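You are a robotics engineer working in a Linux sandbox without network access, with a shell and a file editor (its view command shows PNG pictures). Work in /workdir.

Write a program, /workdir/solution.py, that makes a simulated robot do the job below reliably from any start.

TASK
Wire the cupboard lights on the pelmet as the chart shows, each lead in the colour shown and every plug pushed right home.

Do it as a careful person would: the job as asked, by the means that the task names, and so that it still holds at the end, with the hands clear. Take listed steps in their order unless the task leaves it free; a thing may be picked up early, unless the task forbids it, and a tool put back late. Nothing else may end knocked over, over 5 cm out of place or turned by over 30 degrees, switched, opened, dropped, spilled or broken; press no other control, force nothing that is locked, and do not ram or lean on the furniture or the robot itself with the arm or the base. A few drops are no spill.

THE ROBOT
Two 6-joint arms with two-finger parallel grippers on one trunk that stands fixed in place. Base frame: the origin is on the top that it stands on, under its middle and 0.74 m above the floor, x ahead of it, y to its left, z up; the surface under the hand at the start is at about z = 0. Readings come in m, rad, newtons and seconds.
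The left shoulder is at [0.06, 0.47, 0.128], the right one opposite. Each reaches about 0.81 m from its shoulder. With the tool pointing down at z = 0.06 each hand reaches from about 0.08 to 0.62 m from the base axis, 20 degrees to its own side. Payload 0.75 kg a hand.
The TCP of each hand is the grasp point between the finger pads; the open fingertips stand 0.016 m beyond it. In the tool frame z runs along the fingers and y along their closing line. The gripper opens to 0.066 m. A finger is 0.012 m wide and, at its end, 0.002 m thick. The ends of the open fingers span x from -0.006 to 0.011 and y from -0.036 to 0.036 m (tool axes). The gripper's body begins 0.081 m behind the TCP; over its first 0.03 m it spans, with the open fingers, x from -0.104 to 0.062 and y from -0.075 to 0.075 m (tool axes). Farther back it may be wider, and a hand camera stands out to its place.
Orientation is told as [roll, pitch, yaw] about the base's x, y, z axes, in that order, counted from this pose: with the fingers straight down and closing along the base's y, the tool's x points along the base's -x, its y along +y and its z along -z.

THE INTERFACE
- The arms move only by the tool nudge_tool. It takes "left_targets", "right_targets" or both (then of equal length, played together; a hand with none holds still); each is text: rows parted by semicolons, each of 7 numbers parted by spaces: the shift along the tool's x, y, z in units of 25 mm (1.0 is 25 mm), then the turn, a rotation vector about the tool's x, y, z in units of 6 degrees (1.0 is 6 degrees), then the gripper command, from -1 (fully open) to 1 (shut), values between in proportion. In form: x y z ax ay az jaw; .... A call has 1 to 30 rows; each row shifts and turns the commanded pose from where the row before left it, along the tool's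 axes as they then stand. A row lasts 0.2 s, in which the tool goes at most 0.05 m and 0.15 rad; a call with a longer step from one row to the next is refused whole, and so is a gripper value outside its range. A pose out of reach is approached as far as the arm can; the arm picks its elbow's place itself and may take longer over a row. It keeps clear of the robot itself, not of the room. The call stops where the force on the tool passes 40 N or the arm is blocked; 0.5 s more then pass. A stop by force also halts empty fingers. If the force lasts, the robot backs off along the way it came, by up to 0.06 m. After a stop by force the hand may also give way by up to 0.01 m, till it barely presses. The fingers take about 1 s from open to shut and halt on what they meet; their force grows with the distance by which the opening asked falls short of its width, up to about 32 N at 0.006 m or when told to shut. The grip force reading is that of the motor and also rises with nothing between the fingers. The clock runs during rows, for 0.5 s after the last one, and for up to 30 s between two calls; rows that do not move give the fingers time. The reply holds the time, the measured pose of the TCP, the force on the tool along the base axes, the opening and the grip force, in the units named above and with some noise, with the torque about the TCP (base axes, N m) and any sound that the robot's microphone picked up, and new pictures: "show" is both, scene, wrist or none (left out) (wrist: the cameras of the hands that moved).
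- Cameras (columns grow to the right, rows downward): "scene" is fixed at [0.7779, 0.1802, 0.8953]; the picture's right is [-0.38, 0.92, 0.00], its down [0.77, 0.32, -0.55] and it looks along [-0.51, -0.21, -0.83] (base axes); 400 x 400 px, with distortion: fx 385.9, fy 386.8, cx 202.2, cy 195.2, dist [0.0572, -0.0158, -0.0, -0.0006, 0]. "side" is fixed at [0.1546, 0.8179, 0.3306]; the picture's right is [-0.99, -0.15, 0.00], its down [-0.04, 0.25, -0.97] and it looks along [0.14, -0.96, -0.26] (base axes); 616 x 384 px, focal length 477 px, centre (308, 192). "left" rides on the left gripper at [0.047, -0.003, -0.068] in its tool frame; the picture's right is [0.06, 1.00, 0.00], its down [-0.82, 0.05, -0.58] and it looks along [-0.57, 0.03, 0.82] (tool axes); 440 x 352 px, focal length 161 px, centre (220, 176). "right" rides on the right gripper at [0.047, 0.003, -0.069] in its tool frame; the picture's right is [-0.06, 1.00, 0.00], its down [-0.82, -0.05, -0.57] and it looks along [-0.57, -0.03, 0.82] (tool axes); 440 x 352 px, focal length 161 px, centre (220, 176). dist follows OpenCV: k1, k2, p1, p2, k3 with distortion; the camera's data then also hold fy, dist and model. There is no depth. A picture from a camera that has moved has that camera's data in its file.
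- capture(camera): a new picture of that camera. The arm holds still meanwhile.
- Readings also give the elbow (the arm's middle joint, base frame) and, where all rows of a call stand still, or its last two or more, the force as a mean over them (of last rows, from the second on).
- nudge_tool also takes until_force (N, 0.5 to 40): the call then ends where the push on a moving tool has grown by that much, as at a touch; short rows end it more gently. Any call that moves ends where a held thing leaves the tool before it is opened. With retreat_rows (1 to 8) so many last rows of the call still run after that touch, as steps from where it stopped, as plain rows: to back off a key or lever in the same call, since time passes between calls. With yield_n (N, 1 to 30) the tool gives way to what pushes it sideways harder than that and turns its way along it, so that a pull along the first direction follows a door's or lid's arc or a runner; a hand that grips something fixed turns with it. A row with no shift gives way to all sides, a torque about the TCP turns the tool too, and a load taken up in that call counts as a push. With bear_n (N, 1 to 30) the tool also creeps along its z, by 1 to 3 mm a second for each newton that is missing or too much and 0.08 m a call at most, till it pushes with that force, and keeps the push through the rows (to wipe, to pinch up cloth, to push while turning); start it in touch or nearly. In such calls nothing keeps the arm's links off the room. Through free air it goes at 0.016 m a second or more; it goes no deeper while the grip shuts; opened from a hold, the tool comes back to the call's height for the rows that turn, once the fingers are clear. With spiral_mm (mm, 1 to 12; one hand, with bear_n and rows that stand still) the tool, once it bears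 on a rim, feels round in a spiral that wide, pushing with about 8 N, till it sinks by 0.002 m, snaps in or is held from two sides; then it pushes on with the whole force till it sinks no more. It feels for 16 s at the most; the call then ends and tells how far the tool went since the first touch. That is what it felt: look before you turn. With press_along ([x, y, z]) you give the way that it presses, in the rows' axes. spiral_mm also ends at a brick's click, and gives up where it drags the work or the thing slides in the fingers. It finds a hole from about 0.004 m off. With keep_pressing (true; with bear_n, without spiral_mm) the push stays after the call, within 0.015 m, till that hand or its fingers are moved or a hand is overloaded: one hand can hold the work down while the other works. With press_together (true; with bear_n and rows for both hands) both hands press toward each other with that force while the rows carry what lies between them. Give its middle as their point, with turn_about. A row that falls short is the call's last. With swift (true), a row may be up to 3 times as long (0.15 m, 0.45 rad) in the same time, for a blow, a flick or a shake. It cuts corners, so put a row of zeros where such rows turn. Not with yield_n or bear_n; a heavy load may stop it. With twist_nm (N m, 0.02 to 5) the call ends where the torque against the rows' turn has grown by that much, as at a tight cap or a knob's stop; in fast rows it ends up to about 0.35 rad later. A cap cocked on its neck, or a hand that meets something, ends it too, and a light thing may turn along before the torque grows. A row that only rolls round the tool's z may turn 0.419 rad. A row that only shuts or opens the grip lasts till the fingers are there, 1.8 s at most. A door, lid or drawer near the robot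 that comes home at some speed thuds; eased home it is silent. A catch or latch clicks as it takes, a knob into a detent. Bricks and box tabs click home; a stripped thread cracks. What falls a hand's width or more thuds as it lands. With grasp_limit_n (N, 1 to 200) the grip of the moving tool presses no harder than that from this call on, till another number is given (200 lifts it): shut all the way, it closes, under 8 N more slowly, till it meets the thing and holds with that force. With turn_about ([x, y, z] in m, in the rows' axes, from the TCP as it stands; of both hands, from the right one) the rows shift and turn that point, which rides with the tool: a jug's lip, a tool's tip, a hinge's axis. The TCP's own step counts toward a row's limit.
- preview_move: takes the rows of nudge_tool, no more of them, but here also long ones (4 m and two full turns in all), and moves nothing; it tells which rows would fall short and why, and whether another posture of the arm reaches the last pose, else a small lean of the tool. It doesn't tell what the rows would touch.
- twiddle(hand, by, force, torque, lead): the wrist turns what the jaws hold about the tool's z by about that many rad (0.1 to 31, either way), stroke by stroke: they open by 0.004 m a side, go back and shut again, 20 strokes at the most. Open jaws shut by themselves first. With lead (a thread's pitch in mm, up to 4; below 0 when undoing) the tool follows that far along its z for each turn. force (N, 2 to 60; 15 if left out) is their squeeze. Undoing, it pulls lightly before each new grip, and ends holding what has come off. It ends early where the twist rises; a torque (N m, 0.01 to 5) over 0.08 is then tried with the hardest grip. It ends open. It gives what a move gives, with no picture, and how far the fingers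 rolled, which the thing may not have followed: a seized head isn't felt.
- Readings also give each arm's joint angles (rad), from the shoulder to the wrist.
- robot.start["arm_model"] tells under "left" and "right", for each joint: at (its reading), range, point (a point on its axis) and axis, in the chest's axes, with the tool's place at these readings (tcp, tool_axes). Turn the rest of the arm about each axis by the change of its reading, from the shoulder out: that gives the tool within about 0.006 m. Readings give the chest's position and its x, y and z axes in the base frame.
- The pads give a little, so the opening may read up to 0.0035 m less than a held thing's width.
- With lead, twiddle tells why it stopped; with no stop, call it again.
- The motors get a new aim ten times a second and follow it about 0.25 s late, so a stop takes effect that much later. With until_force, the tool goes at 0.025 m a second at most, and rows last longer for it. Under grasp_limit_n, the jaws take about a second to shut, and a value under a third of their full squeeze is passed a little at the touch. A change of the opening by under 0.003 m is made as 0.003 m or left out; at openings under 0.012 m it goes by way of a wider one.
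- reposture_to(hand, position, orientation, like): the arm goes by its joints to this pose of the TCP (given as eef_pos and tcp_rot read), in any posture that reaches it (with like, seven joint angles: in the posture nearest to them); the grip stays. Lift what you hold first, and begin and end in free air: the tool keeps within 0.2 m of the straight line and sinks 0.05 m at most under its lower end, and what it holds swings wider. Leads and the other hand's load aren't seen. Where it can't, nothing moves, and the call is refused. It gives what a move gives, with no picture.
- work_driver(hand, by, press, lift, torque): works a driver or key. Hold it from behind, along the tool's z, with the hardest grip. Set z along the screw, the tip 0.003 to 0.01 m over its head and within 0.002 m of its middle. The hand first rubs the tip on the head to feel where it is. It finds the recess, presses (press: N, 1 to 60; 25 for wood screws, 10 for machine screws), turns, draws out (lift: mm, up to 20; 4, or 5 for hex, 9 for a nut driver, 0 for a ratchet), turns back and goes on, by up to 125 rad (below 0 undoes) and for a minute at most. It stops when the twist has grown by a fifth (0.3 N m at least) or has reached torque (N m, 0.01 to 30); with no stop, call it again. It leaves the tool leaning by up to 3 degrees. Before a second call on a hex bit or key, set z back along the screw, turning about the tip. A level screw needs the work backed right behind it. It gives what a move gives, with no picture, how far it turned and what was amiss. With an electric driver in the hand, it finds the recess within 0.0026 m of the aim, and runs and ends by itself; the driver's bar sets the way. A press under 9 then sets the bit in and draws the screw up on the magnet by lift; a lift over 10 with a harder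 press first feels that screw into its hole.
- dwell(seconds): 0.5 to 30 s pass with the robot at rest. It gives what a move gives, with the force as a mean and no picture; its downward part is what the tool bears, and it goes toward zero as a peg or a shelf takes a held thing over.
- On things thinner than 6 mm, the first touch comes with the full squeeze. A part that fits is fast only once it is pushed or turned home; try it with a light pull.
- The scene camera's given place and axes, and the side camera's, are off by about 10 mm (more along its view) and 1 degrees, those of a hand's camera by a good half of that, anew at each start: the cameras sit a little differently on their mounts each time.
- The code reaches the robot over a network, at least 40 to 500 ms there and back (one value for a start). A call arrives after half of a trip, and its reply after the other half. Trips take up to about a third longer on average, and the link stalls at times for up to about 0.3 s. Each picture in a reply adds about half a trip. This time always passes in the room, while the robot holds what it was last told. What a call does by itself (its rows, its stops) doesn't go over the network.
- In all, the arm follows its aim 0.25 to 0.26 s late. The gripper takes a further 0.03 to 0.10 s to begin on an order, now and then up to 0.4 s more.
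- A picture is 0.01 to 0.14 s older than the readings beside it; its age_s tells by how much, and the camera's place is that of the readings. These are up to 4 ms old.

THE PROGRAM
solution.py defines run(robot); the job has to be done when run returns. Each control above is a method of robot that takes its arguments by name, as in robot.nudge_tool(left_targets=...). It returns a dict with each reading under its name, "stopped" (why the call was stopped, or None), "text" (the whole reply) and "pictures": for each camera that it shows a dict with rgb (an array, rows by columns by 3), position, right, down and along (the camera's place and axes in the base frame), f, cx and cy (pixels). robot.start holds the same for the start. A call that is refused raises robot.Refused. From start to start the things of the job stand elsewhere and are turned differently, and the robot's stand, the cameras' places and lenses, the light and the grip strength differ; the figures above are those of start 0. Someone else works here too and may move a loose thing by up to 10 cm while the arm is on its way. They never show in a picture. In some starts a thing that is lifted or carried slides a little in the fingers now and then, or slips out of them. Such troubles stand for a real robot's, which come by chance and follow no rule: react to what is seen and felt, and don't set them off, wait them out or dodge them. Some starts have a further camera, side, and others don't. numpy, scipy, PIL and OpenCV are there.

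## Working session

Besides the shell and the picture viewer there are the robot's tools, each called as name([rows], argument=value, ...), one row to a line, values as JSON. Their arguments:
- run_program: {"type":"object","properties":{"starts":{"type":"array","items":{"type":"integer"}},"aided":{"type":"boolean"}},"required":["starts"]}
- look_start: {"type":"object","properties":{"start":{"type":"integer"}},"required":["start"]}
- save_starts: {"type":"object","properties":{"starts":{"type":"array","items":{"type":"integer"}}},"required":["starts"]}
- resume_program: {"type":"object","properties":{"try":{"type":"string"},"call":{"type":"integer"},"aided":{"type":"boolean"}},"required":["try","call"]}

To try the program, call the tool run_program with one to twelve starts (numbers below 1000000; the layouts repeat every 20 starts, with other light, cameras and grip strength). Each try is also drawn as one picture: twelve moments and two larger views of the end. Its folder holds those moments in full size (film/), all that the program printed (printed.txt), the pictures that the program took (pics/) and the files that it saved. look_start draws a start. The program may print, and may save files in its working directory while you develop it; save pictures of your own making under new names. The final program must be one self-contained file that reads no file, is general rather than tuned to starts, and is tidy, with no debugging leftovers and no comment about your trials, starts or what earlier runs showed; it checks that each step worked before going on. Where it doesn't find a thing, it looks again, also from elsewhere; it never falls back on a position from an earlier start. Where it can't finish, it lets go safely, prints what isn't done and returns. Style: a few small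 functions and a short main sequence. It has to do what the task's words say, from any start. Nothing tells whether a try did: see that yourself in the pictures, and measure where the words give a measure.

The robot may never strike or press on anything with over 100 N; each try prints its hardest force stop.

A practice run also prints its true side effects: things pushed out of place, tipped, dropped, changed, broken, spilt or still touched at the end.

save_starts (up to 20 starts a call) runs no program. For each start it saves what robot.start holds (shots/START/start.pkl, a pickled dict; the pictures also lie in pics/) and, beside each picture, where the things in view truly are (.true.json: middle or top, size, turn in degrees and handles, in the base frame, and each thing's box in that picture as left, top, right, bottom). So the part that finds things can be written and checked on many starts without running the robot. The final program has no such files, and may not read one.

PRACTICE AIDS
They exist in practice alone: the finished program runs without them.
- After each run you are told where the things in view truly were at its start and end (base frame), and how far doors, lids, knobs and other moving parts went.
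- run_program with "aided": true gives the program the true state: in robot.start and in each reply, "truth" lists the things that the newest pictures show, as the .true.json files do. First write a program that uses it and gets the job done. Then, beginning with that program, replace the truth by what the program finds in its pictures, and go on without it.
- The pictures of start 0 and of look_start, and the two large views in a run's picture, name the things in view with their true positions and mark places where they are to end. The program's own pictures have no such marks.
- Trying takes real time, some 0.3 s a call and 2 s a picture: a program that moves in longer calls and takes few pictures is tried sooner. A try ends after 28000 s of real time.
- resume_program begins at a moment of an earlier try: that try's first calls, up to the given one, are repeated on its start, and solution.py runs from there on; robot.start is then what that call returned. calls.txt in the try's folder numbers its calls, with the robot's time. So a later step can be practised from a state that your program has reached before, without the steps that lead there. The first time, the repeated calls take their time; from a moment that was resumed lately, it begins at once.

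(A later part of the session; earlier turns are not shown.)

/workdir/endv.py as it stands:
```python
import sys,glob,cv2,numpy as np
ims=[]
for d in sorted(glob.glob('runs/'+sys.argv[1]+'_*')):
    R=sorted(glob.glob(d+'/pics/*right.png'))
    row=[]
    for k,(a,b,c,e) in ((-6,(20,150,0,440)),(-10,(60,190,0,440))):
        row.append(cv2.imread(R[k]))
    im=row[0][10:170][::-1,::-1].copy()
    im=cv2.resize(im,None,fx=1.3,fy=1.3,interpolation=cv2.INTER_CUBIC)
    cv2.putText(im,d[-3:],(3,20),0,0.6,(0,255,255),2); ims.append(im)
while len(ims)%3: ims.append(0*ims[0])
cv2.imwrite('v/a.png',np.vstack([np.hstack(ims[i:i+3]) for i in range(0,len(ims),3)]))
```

View /workdir/v/a.png

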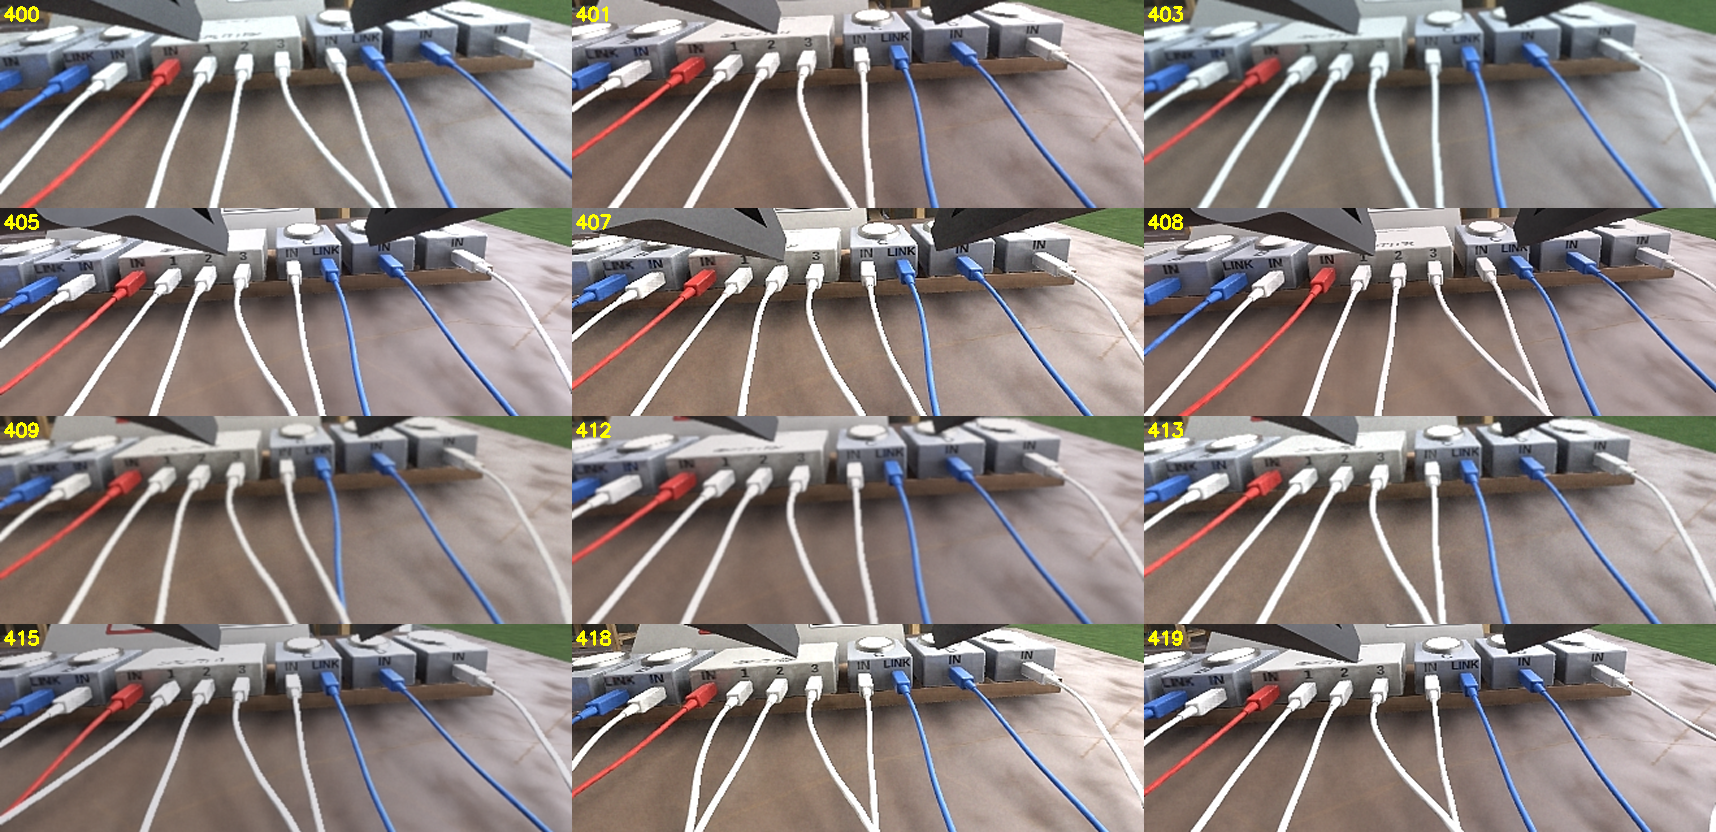

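run_program(starts=[422,424,426,430,431,434,436,437,439,440,447,452])

```text
start 422: the program ran to its end; ended at 1224 s after 673 calls; force stops 6, the hardest at 40 N; side effects: none; picture: runs/040_start422/film.png
truly, at the start (base frame, m): red lead middle [0.277, 0.446, 0.003]; red plug middle [0.396, 0.444, 0.007], turned -105.0 degrees; red plug middle [0.382, 0.39, 0.007], turned -105.0 degrees; blue lead middle [0.178, 0.233, 0.003]; blue plug middle [0.299, 0.225, 0.007], turned -108.0 degrees; blue plug middle [0.282, 0.171, 0.007], turned -108.0 degrees; red lead middle [0.284, 0.197, 0.004]; red plug middle [0.401, 0.201, 0.007], turned -100.0 degrees; red plug middle [0.391, 0.145, 0.007], turned -100.0 degrees; white lead middle [0.259, 0.011, 0.003]; white plug middle [0.365, 0.07, 0.007], turned -74.0 degrees; white plug middle [0.38, 0.016, 0.007], turned -74.0 degrees; white lead middle [0.299, -0.101, 0.003]; white plug middle [0.411, -0.056, 0.007], turned -84.0 degrees; white plug middle [0.417, -0.112, 0.007], turned -84.0 degrees; blue lead middle [0.203, -0.129, 0.003]
truly, at the end (base frame, m): red lead middle [0.337, 0.326, 0.016]; red plug middle [0.452, 0.364, 0.034], turned -90.0 degrees; red plug middle [0.452, 0.298, 0.034], turned -90.0 degrees; blue lead middle [0.34, 0.153, 0.02]; blue plug middle [0.454, 0.196, 0.034], turned -90.0 degrees; blue plug middle [0.454, 0.133, 0.034], turned -90.0 degrees; red lead middle [0.348, 0.155, 0.021]; red plug middle [0.452, 0.262, 0.034], turned -90.0 degrees; red plug middle [0.452, 0.046, 0.034], turned -90.0 degrees; white lead middle [0.338, 0.049, 0.016]; white plug middle [0.454, 0.097, 0.034], turned -90.0 degrees; white plug middle [0.454, 0.01,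 0.034], turned -90.0 degrees; white lead middle [0.34, -0.076, 0.015]; white plug middle [0.454, -0.026, 0.034], turned -90.0 degrees; white plug middle [0.454, -0.113, 0.034], turned -90.0 degrees; blue lead middle [0.339, -0.167, 0.015]

start 424: the program ran to its end; ended at 1123 s after 583 calls; force stops 10, the hardest at 40 N; side effects: none; picture: runs/040_start424/film.png
truly, at the start (base frame, m): red lead middle [0.255, 0.301, 0.003]; red plug middle [0.366, 0.347, 0.007], turned -74.0 degrees; red plug middle [0.371, 0.292, 0.007], turned -82.0 degrees; blue lead middle [0.254, 0.204, 0.003]; blue plug middle [0.37, 0.233, 0.007], turned -88.0 degrees; blue plug middle [0.374, 0.177, 0.007], turned -95.0 degrees; red lead middle [0.227, 0.103, 0.003]; red plug middle [0.338, 0.144, 0.007], turned -83.0 degrees; red plug middle [0.345, 0.089, 0.007], turned -83.0 degrees; white lead middle [0.272, -0.009, 0.003]; white plug middle [0.385, 0.035, 0.007], turned -82.0 degrees; white plug middle [0.393, -0.02, 0.007], turned -82.0 degrees; white lead middle [0.215, -0.101, 0.003]; white plug middle [0.334, -0.081, 0.007], turned -94.0 degrees; white plug middle [0.33, -0.137, 0.007], turned -94.0 degrees; blue lead middle [0.227, -0.23, 0.003]
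truly, at the end (base frame, m): red lead middle [0.337, 0.275, 0.016]; red plug middle [0.452, 0.314, 0.034], turned -90.0 degrees; red plug middle [0.452, 0.248, 0.034], turned -90.0 degrees; blue lead middle [0.337, 0.108, 0.017]; blue plug middle [0.454, 0.146, 0.034], turned -90.0 degrees; blue plug middle [0.454, 0.083, 0.034], turned -90.0 degrees; red lead middle [0.348, 0.102, 0.016]; red plug middle [0.451, 0.212, 0.034], turned -90.0 degrees; red plug middle [0.452, -0.004, 0.034], turned -90.0 degrees; white lead middle [0.338, 0.007, 0.015]; white plug middle [0.454, 0.047, 0.034], turned -90.0 degrees; white plug middle [0.454, -0.04, 0.034], turned -90.0 degrees; white lead middle [0.338, -0.116, 0.016]; white plug middle [0.454, -0.076, 0.034], turned -90.0 degrees; white plug middle [0.454, -0.163, 0.034], turned -90.0 degrees; blue lead middle [0.338, -0.225, 0.015]

start 426: the program ran to its end; ended at 1219 s after 616 calls; force stops 9, the hardest at 40 N; side effects: none; picture: runs/040_start426/film.png
truly, at the start (base frame, m): red lead middle [0.156, 0.3, 0.003]; red plug middle [0.267, 0.344, 0.007], turned -82.0 degrees; red plug middle [0.274, 0.288, 0.007], turned -82.0 degrees; blue lead middle [0.234, 0.234, 0.003]; blue plug middle [0.346, 0.282, 0.007], turned -80.0 degrees; blue plug middle [0.356, 0.226, 0.007], turned -80.0 degrees; red lead middle [0.19, 0.097, 0.003]; red plug middle [0.299, 0.145, 0.007], turned -80.0 degrees; red plug middle [0.309, 0.09, 0.007], turned -80.0 degrees; white lead middle [0.215, -0.024, 0.003]; white plug middle [0.321, 0.034, 0.007], turned -74.0 degrees; white plug middle [0.336, -0.02, 0.007], turned -74.0 degrees; white lead middle [0.216, -0.125, 0.003]; white plug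 middle [0.331, -0.087, 0.007], turned -85.0 degrees; white plug middle [0.336, -0.143, 0.007], turned -85.0 degrees; blue lead middle [0.209, -0.259, 0.003]
truly, at the end (base frame, m): red lead middle [0.288, 0.275, 0.016]; red plug middle [0.402, 0.314, 0.034], turned -90.0 degrees; red plug middle [0.402, 0.248, 0.034], turned -90.0 degrees; blue lead middle [0.288, 0.108, 0.017]; blue plug middle [0.404, 0.146, 0.034], turned -90.0 degrees; blue plug middle [0.404, 0.083, 0.034], turned -90.0 degrees; red lead middle [0.298, 0.102, 0.017]; red plug middle [0.402, 0.212, 0.034], turned -90.0 degrees; red plug middle [0.402, -0.004, 0.034], turned -90.0 degrees; white lead middle [0.288, 0.001, 0.015]; white plug middle [0.404, 0.047, 0.034], turned -90.0 degrees; white plug middle [0.404, -0.04, 0.034], turned -90.0 degrees; white lead middle [0.288, -0.121, 0.016]; white plug middle [0.404, -0.076, 0.034], turned -90.0 degrees; white plug middle [0.404, -0.163, 0.034], turned -90.0 degrees; blue lead middle [0.288, -0.226, 0.015]
Setback: the plug lies too near the pelmet

start 430: the program ran to its end; ended at 1124 s after 587 calls; force stops 9, the hardest at 40 N; side effects: none; picture: runs/040_start430/film.png
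truly, at the start (base frame, m): red lead middle [0.28, 0.411, 0.003]; red plug middle [0.399, 0.408, 0.007], turned -105.0 degrees; red plug middle [0.384, 0.354, 0.007], turned -105.0 degrees; blue lead middle [0.234, 0.249, 0.003]; blue plug middle [0.338, 0.311, 0.007], turned -73.0 degrees; blue plug middle [0.355, 0.258, 0.007], turned -73.0 degrees; red lead middle [0.289, 0.168, 0.003]; red plug middle [0.408, 0.178, 0.007], turned -99.0 degrees; red plug middle [0.4, 0.123, 0.007], turned -99.0 degrees; white lead middle [0.292, 0.057, 0.004]; white plug middle [0.413, 0.067, 0.007], turned -98.0 degrees; white plug middle [0.405, 0.012, 0.007], turned -98.0 degrees; white lead middle [0.278, -0.011, 0.003]; white plug middle [0.389, -0.06, 0.007], turned -127.0 degrees; white plug middle [0.356, -0.105, 0.007], turned -127.0 degrees; blue lead middle [0.296, -0.246, 0.003]
truly, at the end (base frame, m): red lead middle [0.337, 0.325, 0.015]; red plug middle [0.452, 0.364, 0.034], turned -90.0 degrees; red plug middle [0.452, 0.298, 0.034], turned -90.0 degrees; blue lead middle [0.338, 0.158, 0.017]; blue plug middle [0.454, 0.196, 0.034], turned -90.0 degrees; blue plug middle [0.454, 0.133, 0.034], turned -90.0 degrees; red lead middle [0.348, 0.152, 0.017]; red plug middle [0.452, 0.262, 0.034], turned -90.0 degrees; red plug middle [0.452, 0.046, 0.034], turned -90.0 degrees; white lead middle [0.338, 0.056, 0.015]; white plug middle [0.454, 0.097, 0.034], turned -90.0 degrees; white plug middle [0.454, 0.01, 0.034], turned -90.0 degrees; white lead middle [0.338, -0.066, 0.016]; white plug middle [0.454, -0.026, 0.034], turned -90.0 degrees; white plug middle [0.454, -0.113, 0.034], turned -90.0 degrees; blue lead middle [0.338, -0.174, 0.015]

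start 431: the program ran to its end; ended at 1295 s after 635 calls; force stops 11, the hardest at 40 N; side effects: none; picture: runs/040_start431/film.png
truly, at the start (base frame, m): red lead middle [0.247, 0.342, 0.003]; red plug middle [0.363, 0.372, 0.007], turned -89.0 degrees; red plug middle [0.364, 0.316, 0.007], turned -89.0 degrees; blue lead middle [0.263, 0.24, 0.004]; blue plug middle [0.385, 0.253, 0.007], turned -100.0 degrees; blue plug middle [0.377, 0.198, 0.007], turned -99.0 degrees; red lead middle [0.301, 0.193, 0.003]; red plug middle [0.409, 0.143, 0.007], turned -128.0 degrees; red plug middle [0.374, 0.1, 0.007], turned -128.0 degrees; white lead middle [0.27, 0.008, 0.003]; white plug middle [0.391, 0.007, 0.007], turned -104.0 degrees; white plug middle [0.377, -0.047, 0.007], turned -104.0 degrees; white lead middle [0.244, -0.082, 0.003]; white plug middle [0.363, -0.109, 0.007], turned -116.0 degrees; white plug middle [0.338, -0.159, 0.007], turned -116.0 degrees; blue lead middle [0.239, -0.297, 0.003]
truly, at the end (base frame, m): red lead middle [0.338, 0.275, 0.016]; red plug middle [0.452, 0.314, 0.034], turned -90.0 degrees; red plug middle [0.452, 0.248, 0.034], turned -90.0 degrees; blue lead middle [0.337, 0.108, 0.017]; blue plug middle [0.454, 0.146, 0.034], turned -90.0 degrees; blue plug middle [0.454, 0.083, 0.034], turned -90.0 degrees; red lead middle [0.348, 0.102, 0.016]; red plug middle [0.452, 0.212, 0.034], turned -90.0 degrees; red plug middle [0.452, -0.004, 0.034], turned -90.0 degrees; white lead middle [0.338, 0.007, 0.015]; white plug middle [0.454, 0.047, 0.034], turned -90.0 degrees; white plug middle [0.454, -0.04, 0.034], turned -90.0 degrees; white lead middle [0.338, -0.116, 0.016]; white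 plug middle [0.454, -0.076, 0.034], turned -90.0 degrees; white plug middle [0.454, -0.163, 0.034], turned -90.0 degrees; blue lead middle [0.338, -0.226, 0.015]
Setback: the plug lies too near the pelmet

start 434: the program ran to its end; ended at 1095 s after 589 calls; force stops 11, the hardest at 40 N; side effects: none; picture: runs/040_start434/film.png
truly, at the start (base frame, m): red lead middle [0.256, 0.421, 0.003]; red plug middle [0.371, 0.389, 0.007], turned -119.0 degrees; red plug middle [0.344, 0.34, 0.007], turned -119.0 degrees; blue lead middle [0.274, 0.272, 0.003]; blue plug middle [0.393, 0.292, 0.007], turned -94.0 degrees; blue plug middle [0.39, 0.236, 0.007], turned -94.0 degrees; red lead middle [0.233, 0.112, 0.003]; red plug middle [0.352, 0.124, 0.007], turned -98.0 degrees; red plug middle [0.344, 0.068, 0.007], turned -98.0 degrees; white lead middle [0.261, -0.023, 0.003]; white plug middle [0.38, -0.001, 0.007], turned -92.0 degrees; white plug middle [0.378, -0.056, 0.007], turned -92.0 degrees; white lead middle [0.245, -0.138, 0.003]; white plug middle [0.357, -0.092, 0.007], turned -81.0 degrees; white plug middle [0.366, -0.148, 0.007], turned -81.0 degrees; blue lead middle [0.3, -0.301, 0.003]
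truly, at the end (base frame, m): red lead middle [0.337, 0.275, 0.015]; red plug middle [0.451, 0.314, 0.033], turned -90.0 degrees; red plug middle [0.452, 0.248, 0.034], turned -90.0 degrees; blue lead middle [0.347, 0.094, 0.021]; blue plug middle [0.454, 0.146, 0.034], turned -90.0 degrees; blue plug middle [0.454, 0.083, 0.034], turned -90.0 degrees; red lead middle [0.348, 0.101, 0.016]; red plug middle [0.452, 0.212, 0.034], turned -89.0 degrees; red plug middle [0.452, -0.004, 0.034], turned -90.0 degrees; white lead middle [0.338, 0.007, 0.015]; white plug middle [0.454, 0.047, 0.034], turned -90.0 degrees; white plug middle [0.454, -0.04, 0.034], turned -90.0 degrees; white lead middle [0.338, -0.123, 0.016]; white plug middle [0.454, -0.076, 0.034], turned -90.0 degrees; white plug middle [0.454, -0.163, 0.034], turned -90.0 degrees; blue lead middle [0.338, -0.223, 0.015]

start 436: the program ran to its end; ended at 1321 s after 595 calls; force stops 12, the hardest at 40 N; side effects: none; picture: runs/040_start436/film.png
truly, at the start (base frame, m): red lead middle [0.28, 0.334, 0.003]; red plug middle [0.394, 0.371, 0.007], turned -85.0 degrees; red plug middle [0.398, 0.315, 0.007], turned -85.0 degrees; blue lead middle [0.237, 0.237, 0.003]; blue plug middle [0.355, 0.265, 0.007], turned -90.0 degrees; blue plug middle [0.355, 0.209, 0.007], turned -90.0 degrees; red lead middle [0.234, 0.088, 0.003]; red plug middle [0.347, 0.127, 0.007], turned -84.0 degrees; red plug middle [0.351, 0.071, 0.007], turned -87.0 degrees; white lead middle [0.248, 0.019, 0.004]; white plug middle [0.368, 0.017, 0.007], turned -103.0 degrees; white plug middle [0.356, -0.037, 0.007], turned -106.0 degrees; white lead middle [0.292, -0.074, 0.003]; white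 plug middle [0.412, -0.089, 0.007], turned -111.0 degrees; white plug middle [0.392, -0.142, 0.007], turned -111.0 degrees; blue lead middle [0.167, -0.175, 0.003]
truly, at the end (base frame, m): red lead middle [0.338, 0.275, 0.016]; red plug middle [0.452, 0.314, 0.034], turned -90.0 degrees; red plug middle [0.452, 0.248, 0.034], turned -90.0 degrees; blue lead middle [0.338, 0.109, 0.017]; blue plug middle [0.454, 0.146, 0.034], turned -90.0 degrees; blue plug middle [0.454, 0.083, 0.034], turned -90.0 degrees; red lead middle [0.348, 0.102, 0.017]; red plug middle [0.452, 0.212, 0.034], turned -89.0 degrees; red plug middle [0.452, -0.004, 0.034], turned -90.0 degrees; white lead middle [0.338, 0.007, 0.016]; white plug middle [0.454, 0.047, 0.034], turned -90.0 degrees; white plug middle [0.454, -0.04, 0.034], turned -90.0 degrees; white lead middle [0.338, -0.115, 0.016]; white plug middle [0.454, -0.076, 0.034], turned -90.0 degrees; white plug middle [0.454, -0.163, 0.034], turned -90.0 degrees; blue lead middle [0.338, -0.235, 0.015]

start 437: the program ran to its end; ended at 1282 s after 624 calls; force stops 12, the hardest at 40 N; side effects: none; picture: runs/040_start437/film.png
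truly, at the start (base frame, m): red lead middle [0.229, 0.252, 0.004]; red plug middle [0.336, 0.307, 0.007], turned -74.0 degrees; red plug middle [0.346, 0.258, 0.007], turned -77.0 degrees; blue lead middle [0.24, 0.178, 0.004]; blue plug middle [0.36, 0.195, 0.007], turned -89.0 degrees; blue plug middle [0.355, 0.142, 0.007], turned -97.0 degrees; red lead middle [0.3, 0.059, 0.003]; red plug middle [0.419, 0.071, 0.007], turned -98.0 degrees; red plug middle [0.411, 0.016, 0.007], turned -98.0 degrees; white lead middle [0.263, -0.084, 0.003]; white plug middle [0.379, -0.05, 0.007], turned -87.0 degrees; white plug middle [0.382, -0.106, 0.007], turned -87.0 degrees; white lead middle [0.244, -0.186, 0.003]; white plug middle [0.362, -0.155, 0.007], turned -88.0 degrees; white plug middle [0.362, -0.211, 0.007], turned -89.0 degrees; blue lead middle [0.192, -0.258, 0.003]
truly, at the end (base frame, m): red lead middle [0.348, 0.193, 0.018]; red plug middle [0.452, 0.264, 0.034], turned -90.0 degrees; red plug middle [0.452, 0.198, 0.034], turned -90.0 degrees; blue lead middle [0.34, 0.085, 0.017]; blue plug middle [0.454, 0.096, 0.034], turned -90.0 degrees; blue plug middle [0.454, 0.033, 0.034], turned -90.0 degrees; red lead middle [0.348, 0.053, 0.016]; red plug middle [0.452, 0.162, 0.034], turned -90.0 degrees; red plug middle [0.452, -0.054, 0.034], turned -90.0 degrees; white lead middle [0.339, -0.051, 0.012]; white plug middle [0.454, -0.003, 0.034], turned -90.0 degrees; white plug middle [0.454, -0.09, 0.034], turned -90.0 degrees; white lead middle [0.338, -0.166, 0.016]; white plug middle [0.454, -0.126, 0.034], turned -90.0 degrees; white plug middle [0.454, -0.213, 0.034], turned -90.0 degrees; blue lead middle [0.338, -0.275, 0.015]

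start 439: the program ran to its end; ended at 1456 s after 703 calls; force stops 13, the hardest at 40 N; side effects: none; picture: runs/040_start439/film.png
truly, at the start (base frame, m): red lead middle [0.114, 0.221, 0.004]; red plug middle [0.214, 0.287, 0.007], turned -70.0 degrees; red plug middle [0.232, 0.234, 0.007], turned -70.0 degrees; blue lead middle [0.194, 0.21, 0.003]; blue plug middle [0.304, 0.262, 0.007], turned -78.0 degrees; blue plug middle [0.316, 0.207, 0.007], turned -78.0 degrees; red lead middle [0.167, 0.122, 0.003]; red plug middle [0.287, 0.155, 0.007], turned -83.0 degrees; red plug middle [0.278, 0.099, 0.007], turned -84.0 degrees; white lead middle [0.158, 0.047, 0.003]; white plug middle [0.273, 0.036, 0.007], turned -111.0 degrees; white plug middle [0.266, -0.017, 0.007], turned -111.0 degrees; white lead middle [0.117, -0.126, 0.003]; white plug middle [0.23, -0.081, 0.007], turned -81.0 degrees; white plug middle [0.238, -0.136, 0.007], turned -81.0 degrees; blue lead middle [0.099, -0.241, 0.004]
truly, at the end (base frame, m): red lead middle [0.239, 0.279, 0.017]; red plug middle [0.351, 0.314, 0.034], turned -90.0 degrees; red plug middle [0.352, 0.248, 0.034], turned -90.0 degrees; blue lead middle [0.238, 0.119, 0.016]; blue plug middle [0.354, 0.146, 0.034], turned -90.0 degrees; blue plug middle [0.354, 0.083, 0.034], turned -90.0 degrees; red lead middle [0.248, 0.105, 0.015]; red plug middle [0.352, 0.212, 0.034], turned -90.0 degrees; red plug middle [0.352, -0.004, 0.034], turned -90.0 degrees; white lead middle [0.238, 0.007, 0.016]; white plug middle [0.354, 0.047, 0.034], turned -90.0 degrees; white plug middle [0.354, -0.04, 0.034], turned -90.0 degrees; white lead middle [0.238, -0.123, 0.016]; white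 plug middle [0.354, -0.076, 0.034], turned -90.0 degrees; white plug middle [0.354, -0.163, 0.034], turned -90.0 degrees; blue lead middle [0.237, -0.232, 0.015]
Setback: the hand would meet the robot's body
Setback: the cable can't be reached
Setback: the hand would meet the robot's body

start 440: the program ran to its end; ended at 1216 s after 625 calls; force stops 11, the hardest at 40 N; side effects: none; picture: runs/040_start440/film.png
truly, at the start (base frame, m): red lead middle [0.195, 0.293, 0.003]; red plug middle [0.311, 0.334, 0.007], turned -80.0 degrees; red plug middle [0.309, 0.275, 0.007], turned -82.0 degrees; blue lead middle [0.262, 0.228, 0.003]; blue plug middle [0.384, 0.231, 0.007], turned -101.0 degrees; blue plug middle [0.371, 0.177, 0.007], turned -101.0 degrees; red lead middle [0.264, 0.062, 0.003]; red plug middle [0.365, 0.125, 0.007], turned -71.0 degrees; red plug middle [0.383, 0.072, 0.007], turned -71.0 degrees; white lead middle [0.234, -0.048, 0.003]; white plug middle [0.349, -0.009, 0.007], turned -85.0 degrees; white plug middle [0.354, -0.065, 0.007], turned -85.0 degrees; white lead middle [0.277, -0.177, 0.004]; white plug middle [0.394, -0.156, 0.007], turned -92.0 degrees; white plug middle [0.394, -0.211, 0.007], turned -98.0 degrees; blue lead middle [0.243, -0.233, 0.003]
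truly, at the end (base frame, m): red lead middle [0.338, 0.239, 0.016]; red plug middle [0.452, 0.264, 0.034], turned -90.0 degrees; red plug middle [0.451, 0.198, 0.034], turned -89.0 degrees; blue lead middle [0.337, 0.068, 0.016]; blue plug middle [0.454, 0.096, 0.034], turned -90.0 degrees; blue plug middle [0.454, 0.033, 0.034], turned -90.0 degrees; red lead middle [0.348, 0.052, 0.016]; red plug middle [0.452, 0.162, 0.034], turned -90.0 degrees; red plug middle [0.452, -0.054, 0.034], turned -90.0 degrees; white lead middle [0.338, -0.05, 0.015]; white plug middle [0.454, -0.003, 0.034], turned -90.0 degrees; white plug middle [0.454, -0.09, 0.034], turned -90.0 degrees; white lead middle [0.338, -0.166, 0.016]; white plug middle [0.454, -0.126, 0.034], turned -90.0 degrees; white plug middle [0.454, -0.213, 0.034], turned -90.0 degrees; blue lead middle [0.338, -0.274, 0.015]

start 447: the program ran to its end; ended at 1112 s after 614 calls; force stops 14, the hardest at 40 N; side effects: none; picture: runs/040_start447/film.png
truly, at the start (base frame, m): red lead middle [0.247, 0.308, 0.003]; red plug middle [0.342, 0.38, 0.007], turned -66.0 degrees; red plug middle [0.364, 0.329, 0.007], turned -66.0 degrees; blue lead middle [0.263, 0.155, 0.003]; blue plug middle [0.356, 0.231, 0.007], turned -66.0 degrees; blue plug middle [0.383, 0.182, 0.007], turned -64.0 degrees; red lead middle [0.224, 0.104, 0.004]; red plug middle [0.343, 0.115, 0.007], turned -98.0 degrees; red plug middle [0.335, 0.059, 0.007], turned -98.0 degrees; white lead middle [0.299, -0.044, 0.003]; white plug middle [0.408, 0.009, 0.007], turned -78.0 degrees; white plug middle [0.42, -0.046, 0.007], turned -78.0 degrees; white lead middle [0.298, -0.161, 0.003]; white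 plug middle [0.401, -0.096, 0.007], turned -71.0 degrees; white plug middle [0.419, -0.149, 0.007], turned -73.0 degrees; blue lead middle [0.285, -0.223, 0.003]
truly, at the end (base frame, m): red lead middle [0.337, 0.275, 0.016]; red plug middle [0.451, 0.314, 0.034], turned -90.0 degrees; red plug middle [0.452, 0.248, 0.034], turned -90.0 degrees; blue lead middle [0.338, 0.109, 0.017]; blue plug middle [0.454, 0.146, 0.034], turned -90.0 degrees; blue plug middle [0.454, 0.083, 0.034], turned -90.0 degrees; red lead middle [0.348, 0.103, 0.016]; red plug middle [0.451, 0.212, 0.034], turned -90.0 degrees; red plug middle [0.452, -0.004, 0.034], turned -90.0 degrees; white lead middle [0.338, 0.007, 0.015]; white plug middle [0.454, 0.047, 0.034], turned -90.0 degrees; white plug middle [0.454, -0.04, 0.034], turned -90.0 degrees; white lead middle [0.34, -0.136, 0.015]; white plug middle [0.454, -0.076, 0.034], turned -90.0 degrees; white plug middle [0.454, -0.163, 0.034], turned -90.0 degrees; blue lead middle [0.338, -0.224, 0.015]

start 452: the program ran to its end; ended at 1245 s after 626 calls; force stops 10, the hardest at 40 N; side effects: none; picture: runs/040_start452/film.png
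truly, at the start (base frame, m): red lead middle [0.11, 0.301, 0.004]; red plug middle [0.197, 0.369, 0.007], turned -76.0 degrees; red plug middle [0.241, 0.308, 0.007], turned -72.0 degrees; blue lead middle [0.162, 0.251, 0.003]; blue plug middle [0.29, 0.241, 0.007], turned -110.0 degrees; blue plug middle [0.254, 0.175, 0.007], turned -107.0 degrees; red lead middle [0.24, 0.184, 0.003]; red plug middle [0.358, 0.184, 0.007], turned -106.0 degrees; red plug middle [0.346, 0.129, 0.007], turned -104.0 degrees; white lead middle [0.232, 0.038, 0.003]; white plug middle [0.353, 0.031, 0.007], turned -106.0 degrees; white plug middle [0.338, -0.022, 0.007], turned -106.0 degrees; white lead middle [0.214, -0.103, 0.003]; white plug middle [0.333, -0.081, 0.007], turned -93.0 degrees; white plug middle [0.331, -0.137, 0.007], turned -93.0 degrees; blue lead middle [0.213, -0.229, 0.003]
truly, at the end (base frame, m): red lead middle [0.293, 0.273, 0.017]; red plug middle [0.402, 0.314, 0.034], turned -90.0 degrees; red plug middle [0.402, 0.248, 0.034], turned -90.0 degrees; blue lead middle [0.288, 0.105, 0.016]; blue plug middle [0.404, 0.146, 0.034], turned -90.0 degrees; blue plug middle [0.404, 0.083, 0.034], turned -90.0 degrees; red lead middle [0.298, 0.103, 0.017]; red plug middle [0.402, 0.212, 0.034], turned -90.0 degrees; red plug middle [0.402, -0.004, 0.034], turned -90.0 degrees; white lead middle [0.288, 0.007, 0.016]; white plug middle [0.404, 0.047, 0.034], turned -90.0 degrees; white plug middle [0.404, -0.04, 0.034], turned -90.0 degrees; white lead middle [0.288, -0.124, 0.016]; white plug middle [0.404, -0.076, 0.034], turned -90.0 degrees; white plug middle [0.404, -0.163, 0.034], turned -90.0 degrees; blue lead middle [0.288, -0.228, 0.015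]
Setback: the hand would meet the robot's body
```

```bash
cd /workdir && python endv.py 040 && cmp solution.py final_v3.py && cmp solution.py runs/040_start452/solution.py && echo same; grep -c "Not done" runs/0{39,40}_*/printed.txt | grep -v ":0"; cat runs/0{39,40}_*/printed.txt | sort | uniq -c; grep -n "#" solution.py | cut -c1-140
```

```text
same
      4 Setback: the cable can't be reached
      8 Setback: the hand would meet the robot's body
      1 Setback: the plug doesn't go in
      3 Setback: the plug lies too near the pelmet
19:# Sockets along the pelmet from its middle (left is positive) and their height over the table.
22:# The chart: colour and the two sockets of each lead, the sockets counted from the left.
28:# A plug's frame is in the middle of its body, with x along the pin.
34:# Corners of a shape round a finger, in the tool frame with y from the pad.
95:# The hand on a plug, in the plug's frame, and the jaws' opening before and after.
304:            # What is burnt out in all channels is brighter than it reads.
356:        # White on a plug may be gloss.
479:        # The aim must lie this far beyond a joint to move it: sag + friction, or sag - friction.
544:        # Far from its aim without any force: the robot has dropped that aim, as it does to keep clear of itself.
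589:            # The shortest turn might lead into the wrist's stop.
616:        # The soft waist bears only so much; the other joints make up for it.
1062:                # Near the pelmet, wired cables are off the table: the fingers catch them from farther aside.
1070:        # Fingers that open wide inside a loop of cable would lift it.
```

View /workdir/v/a.png

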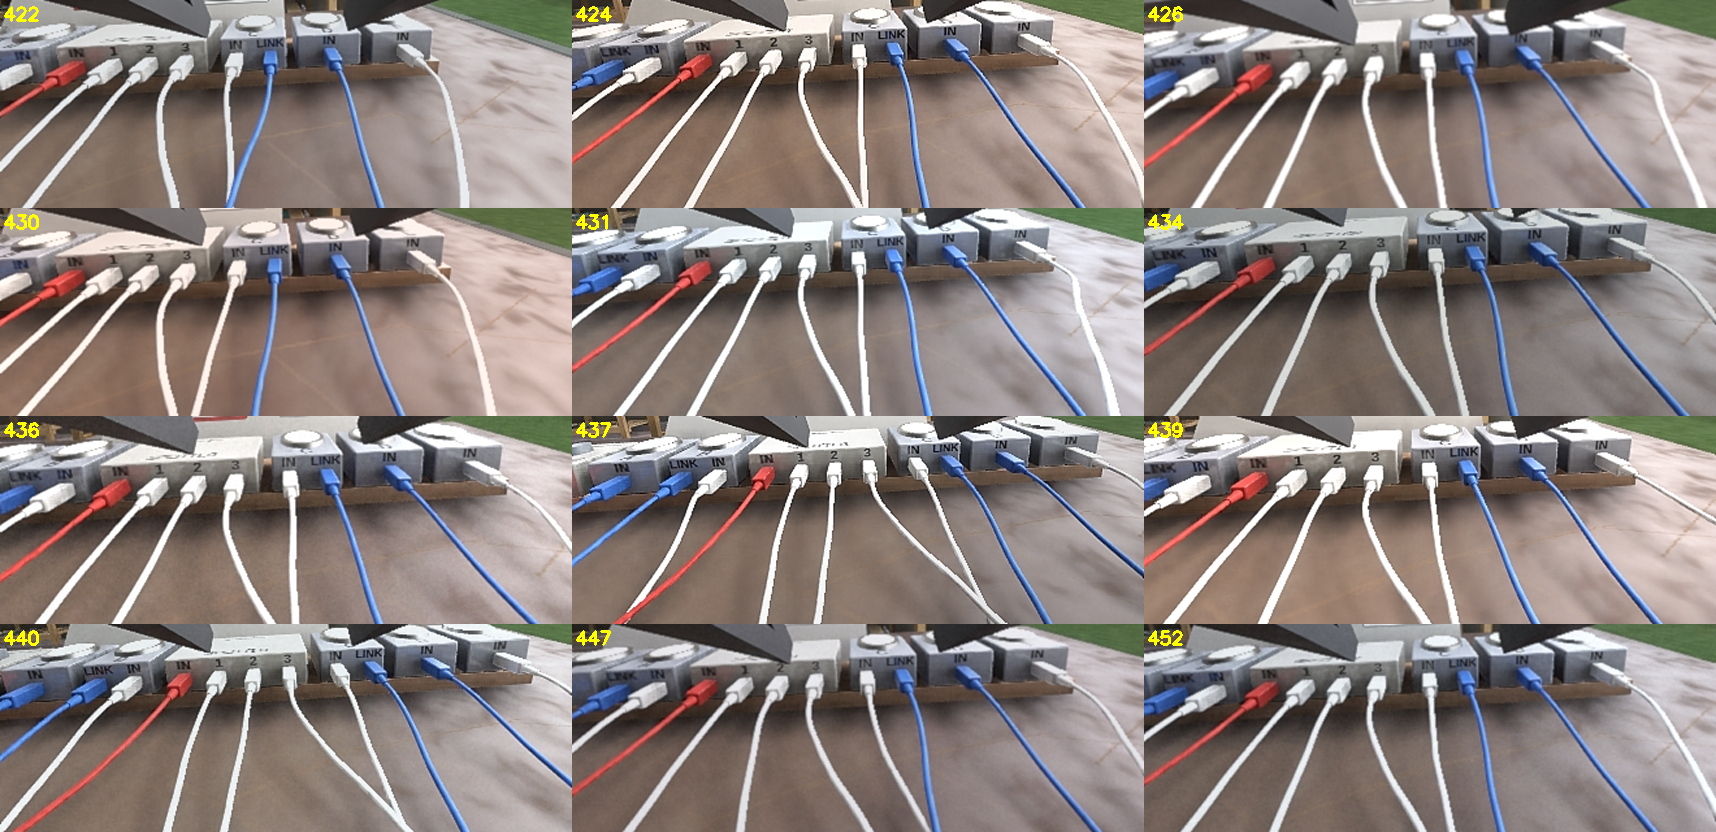

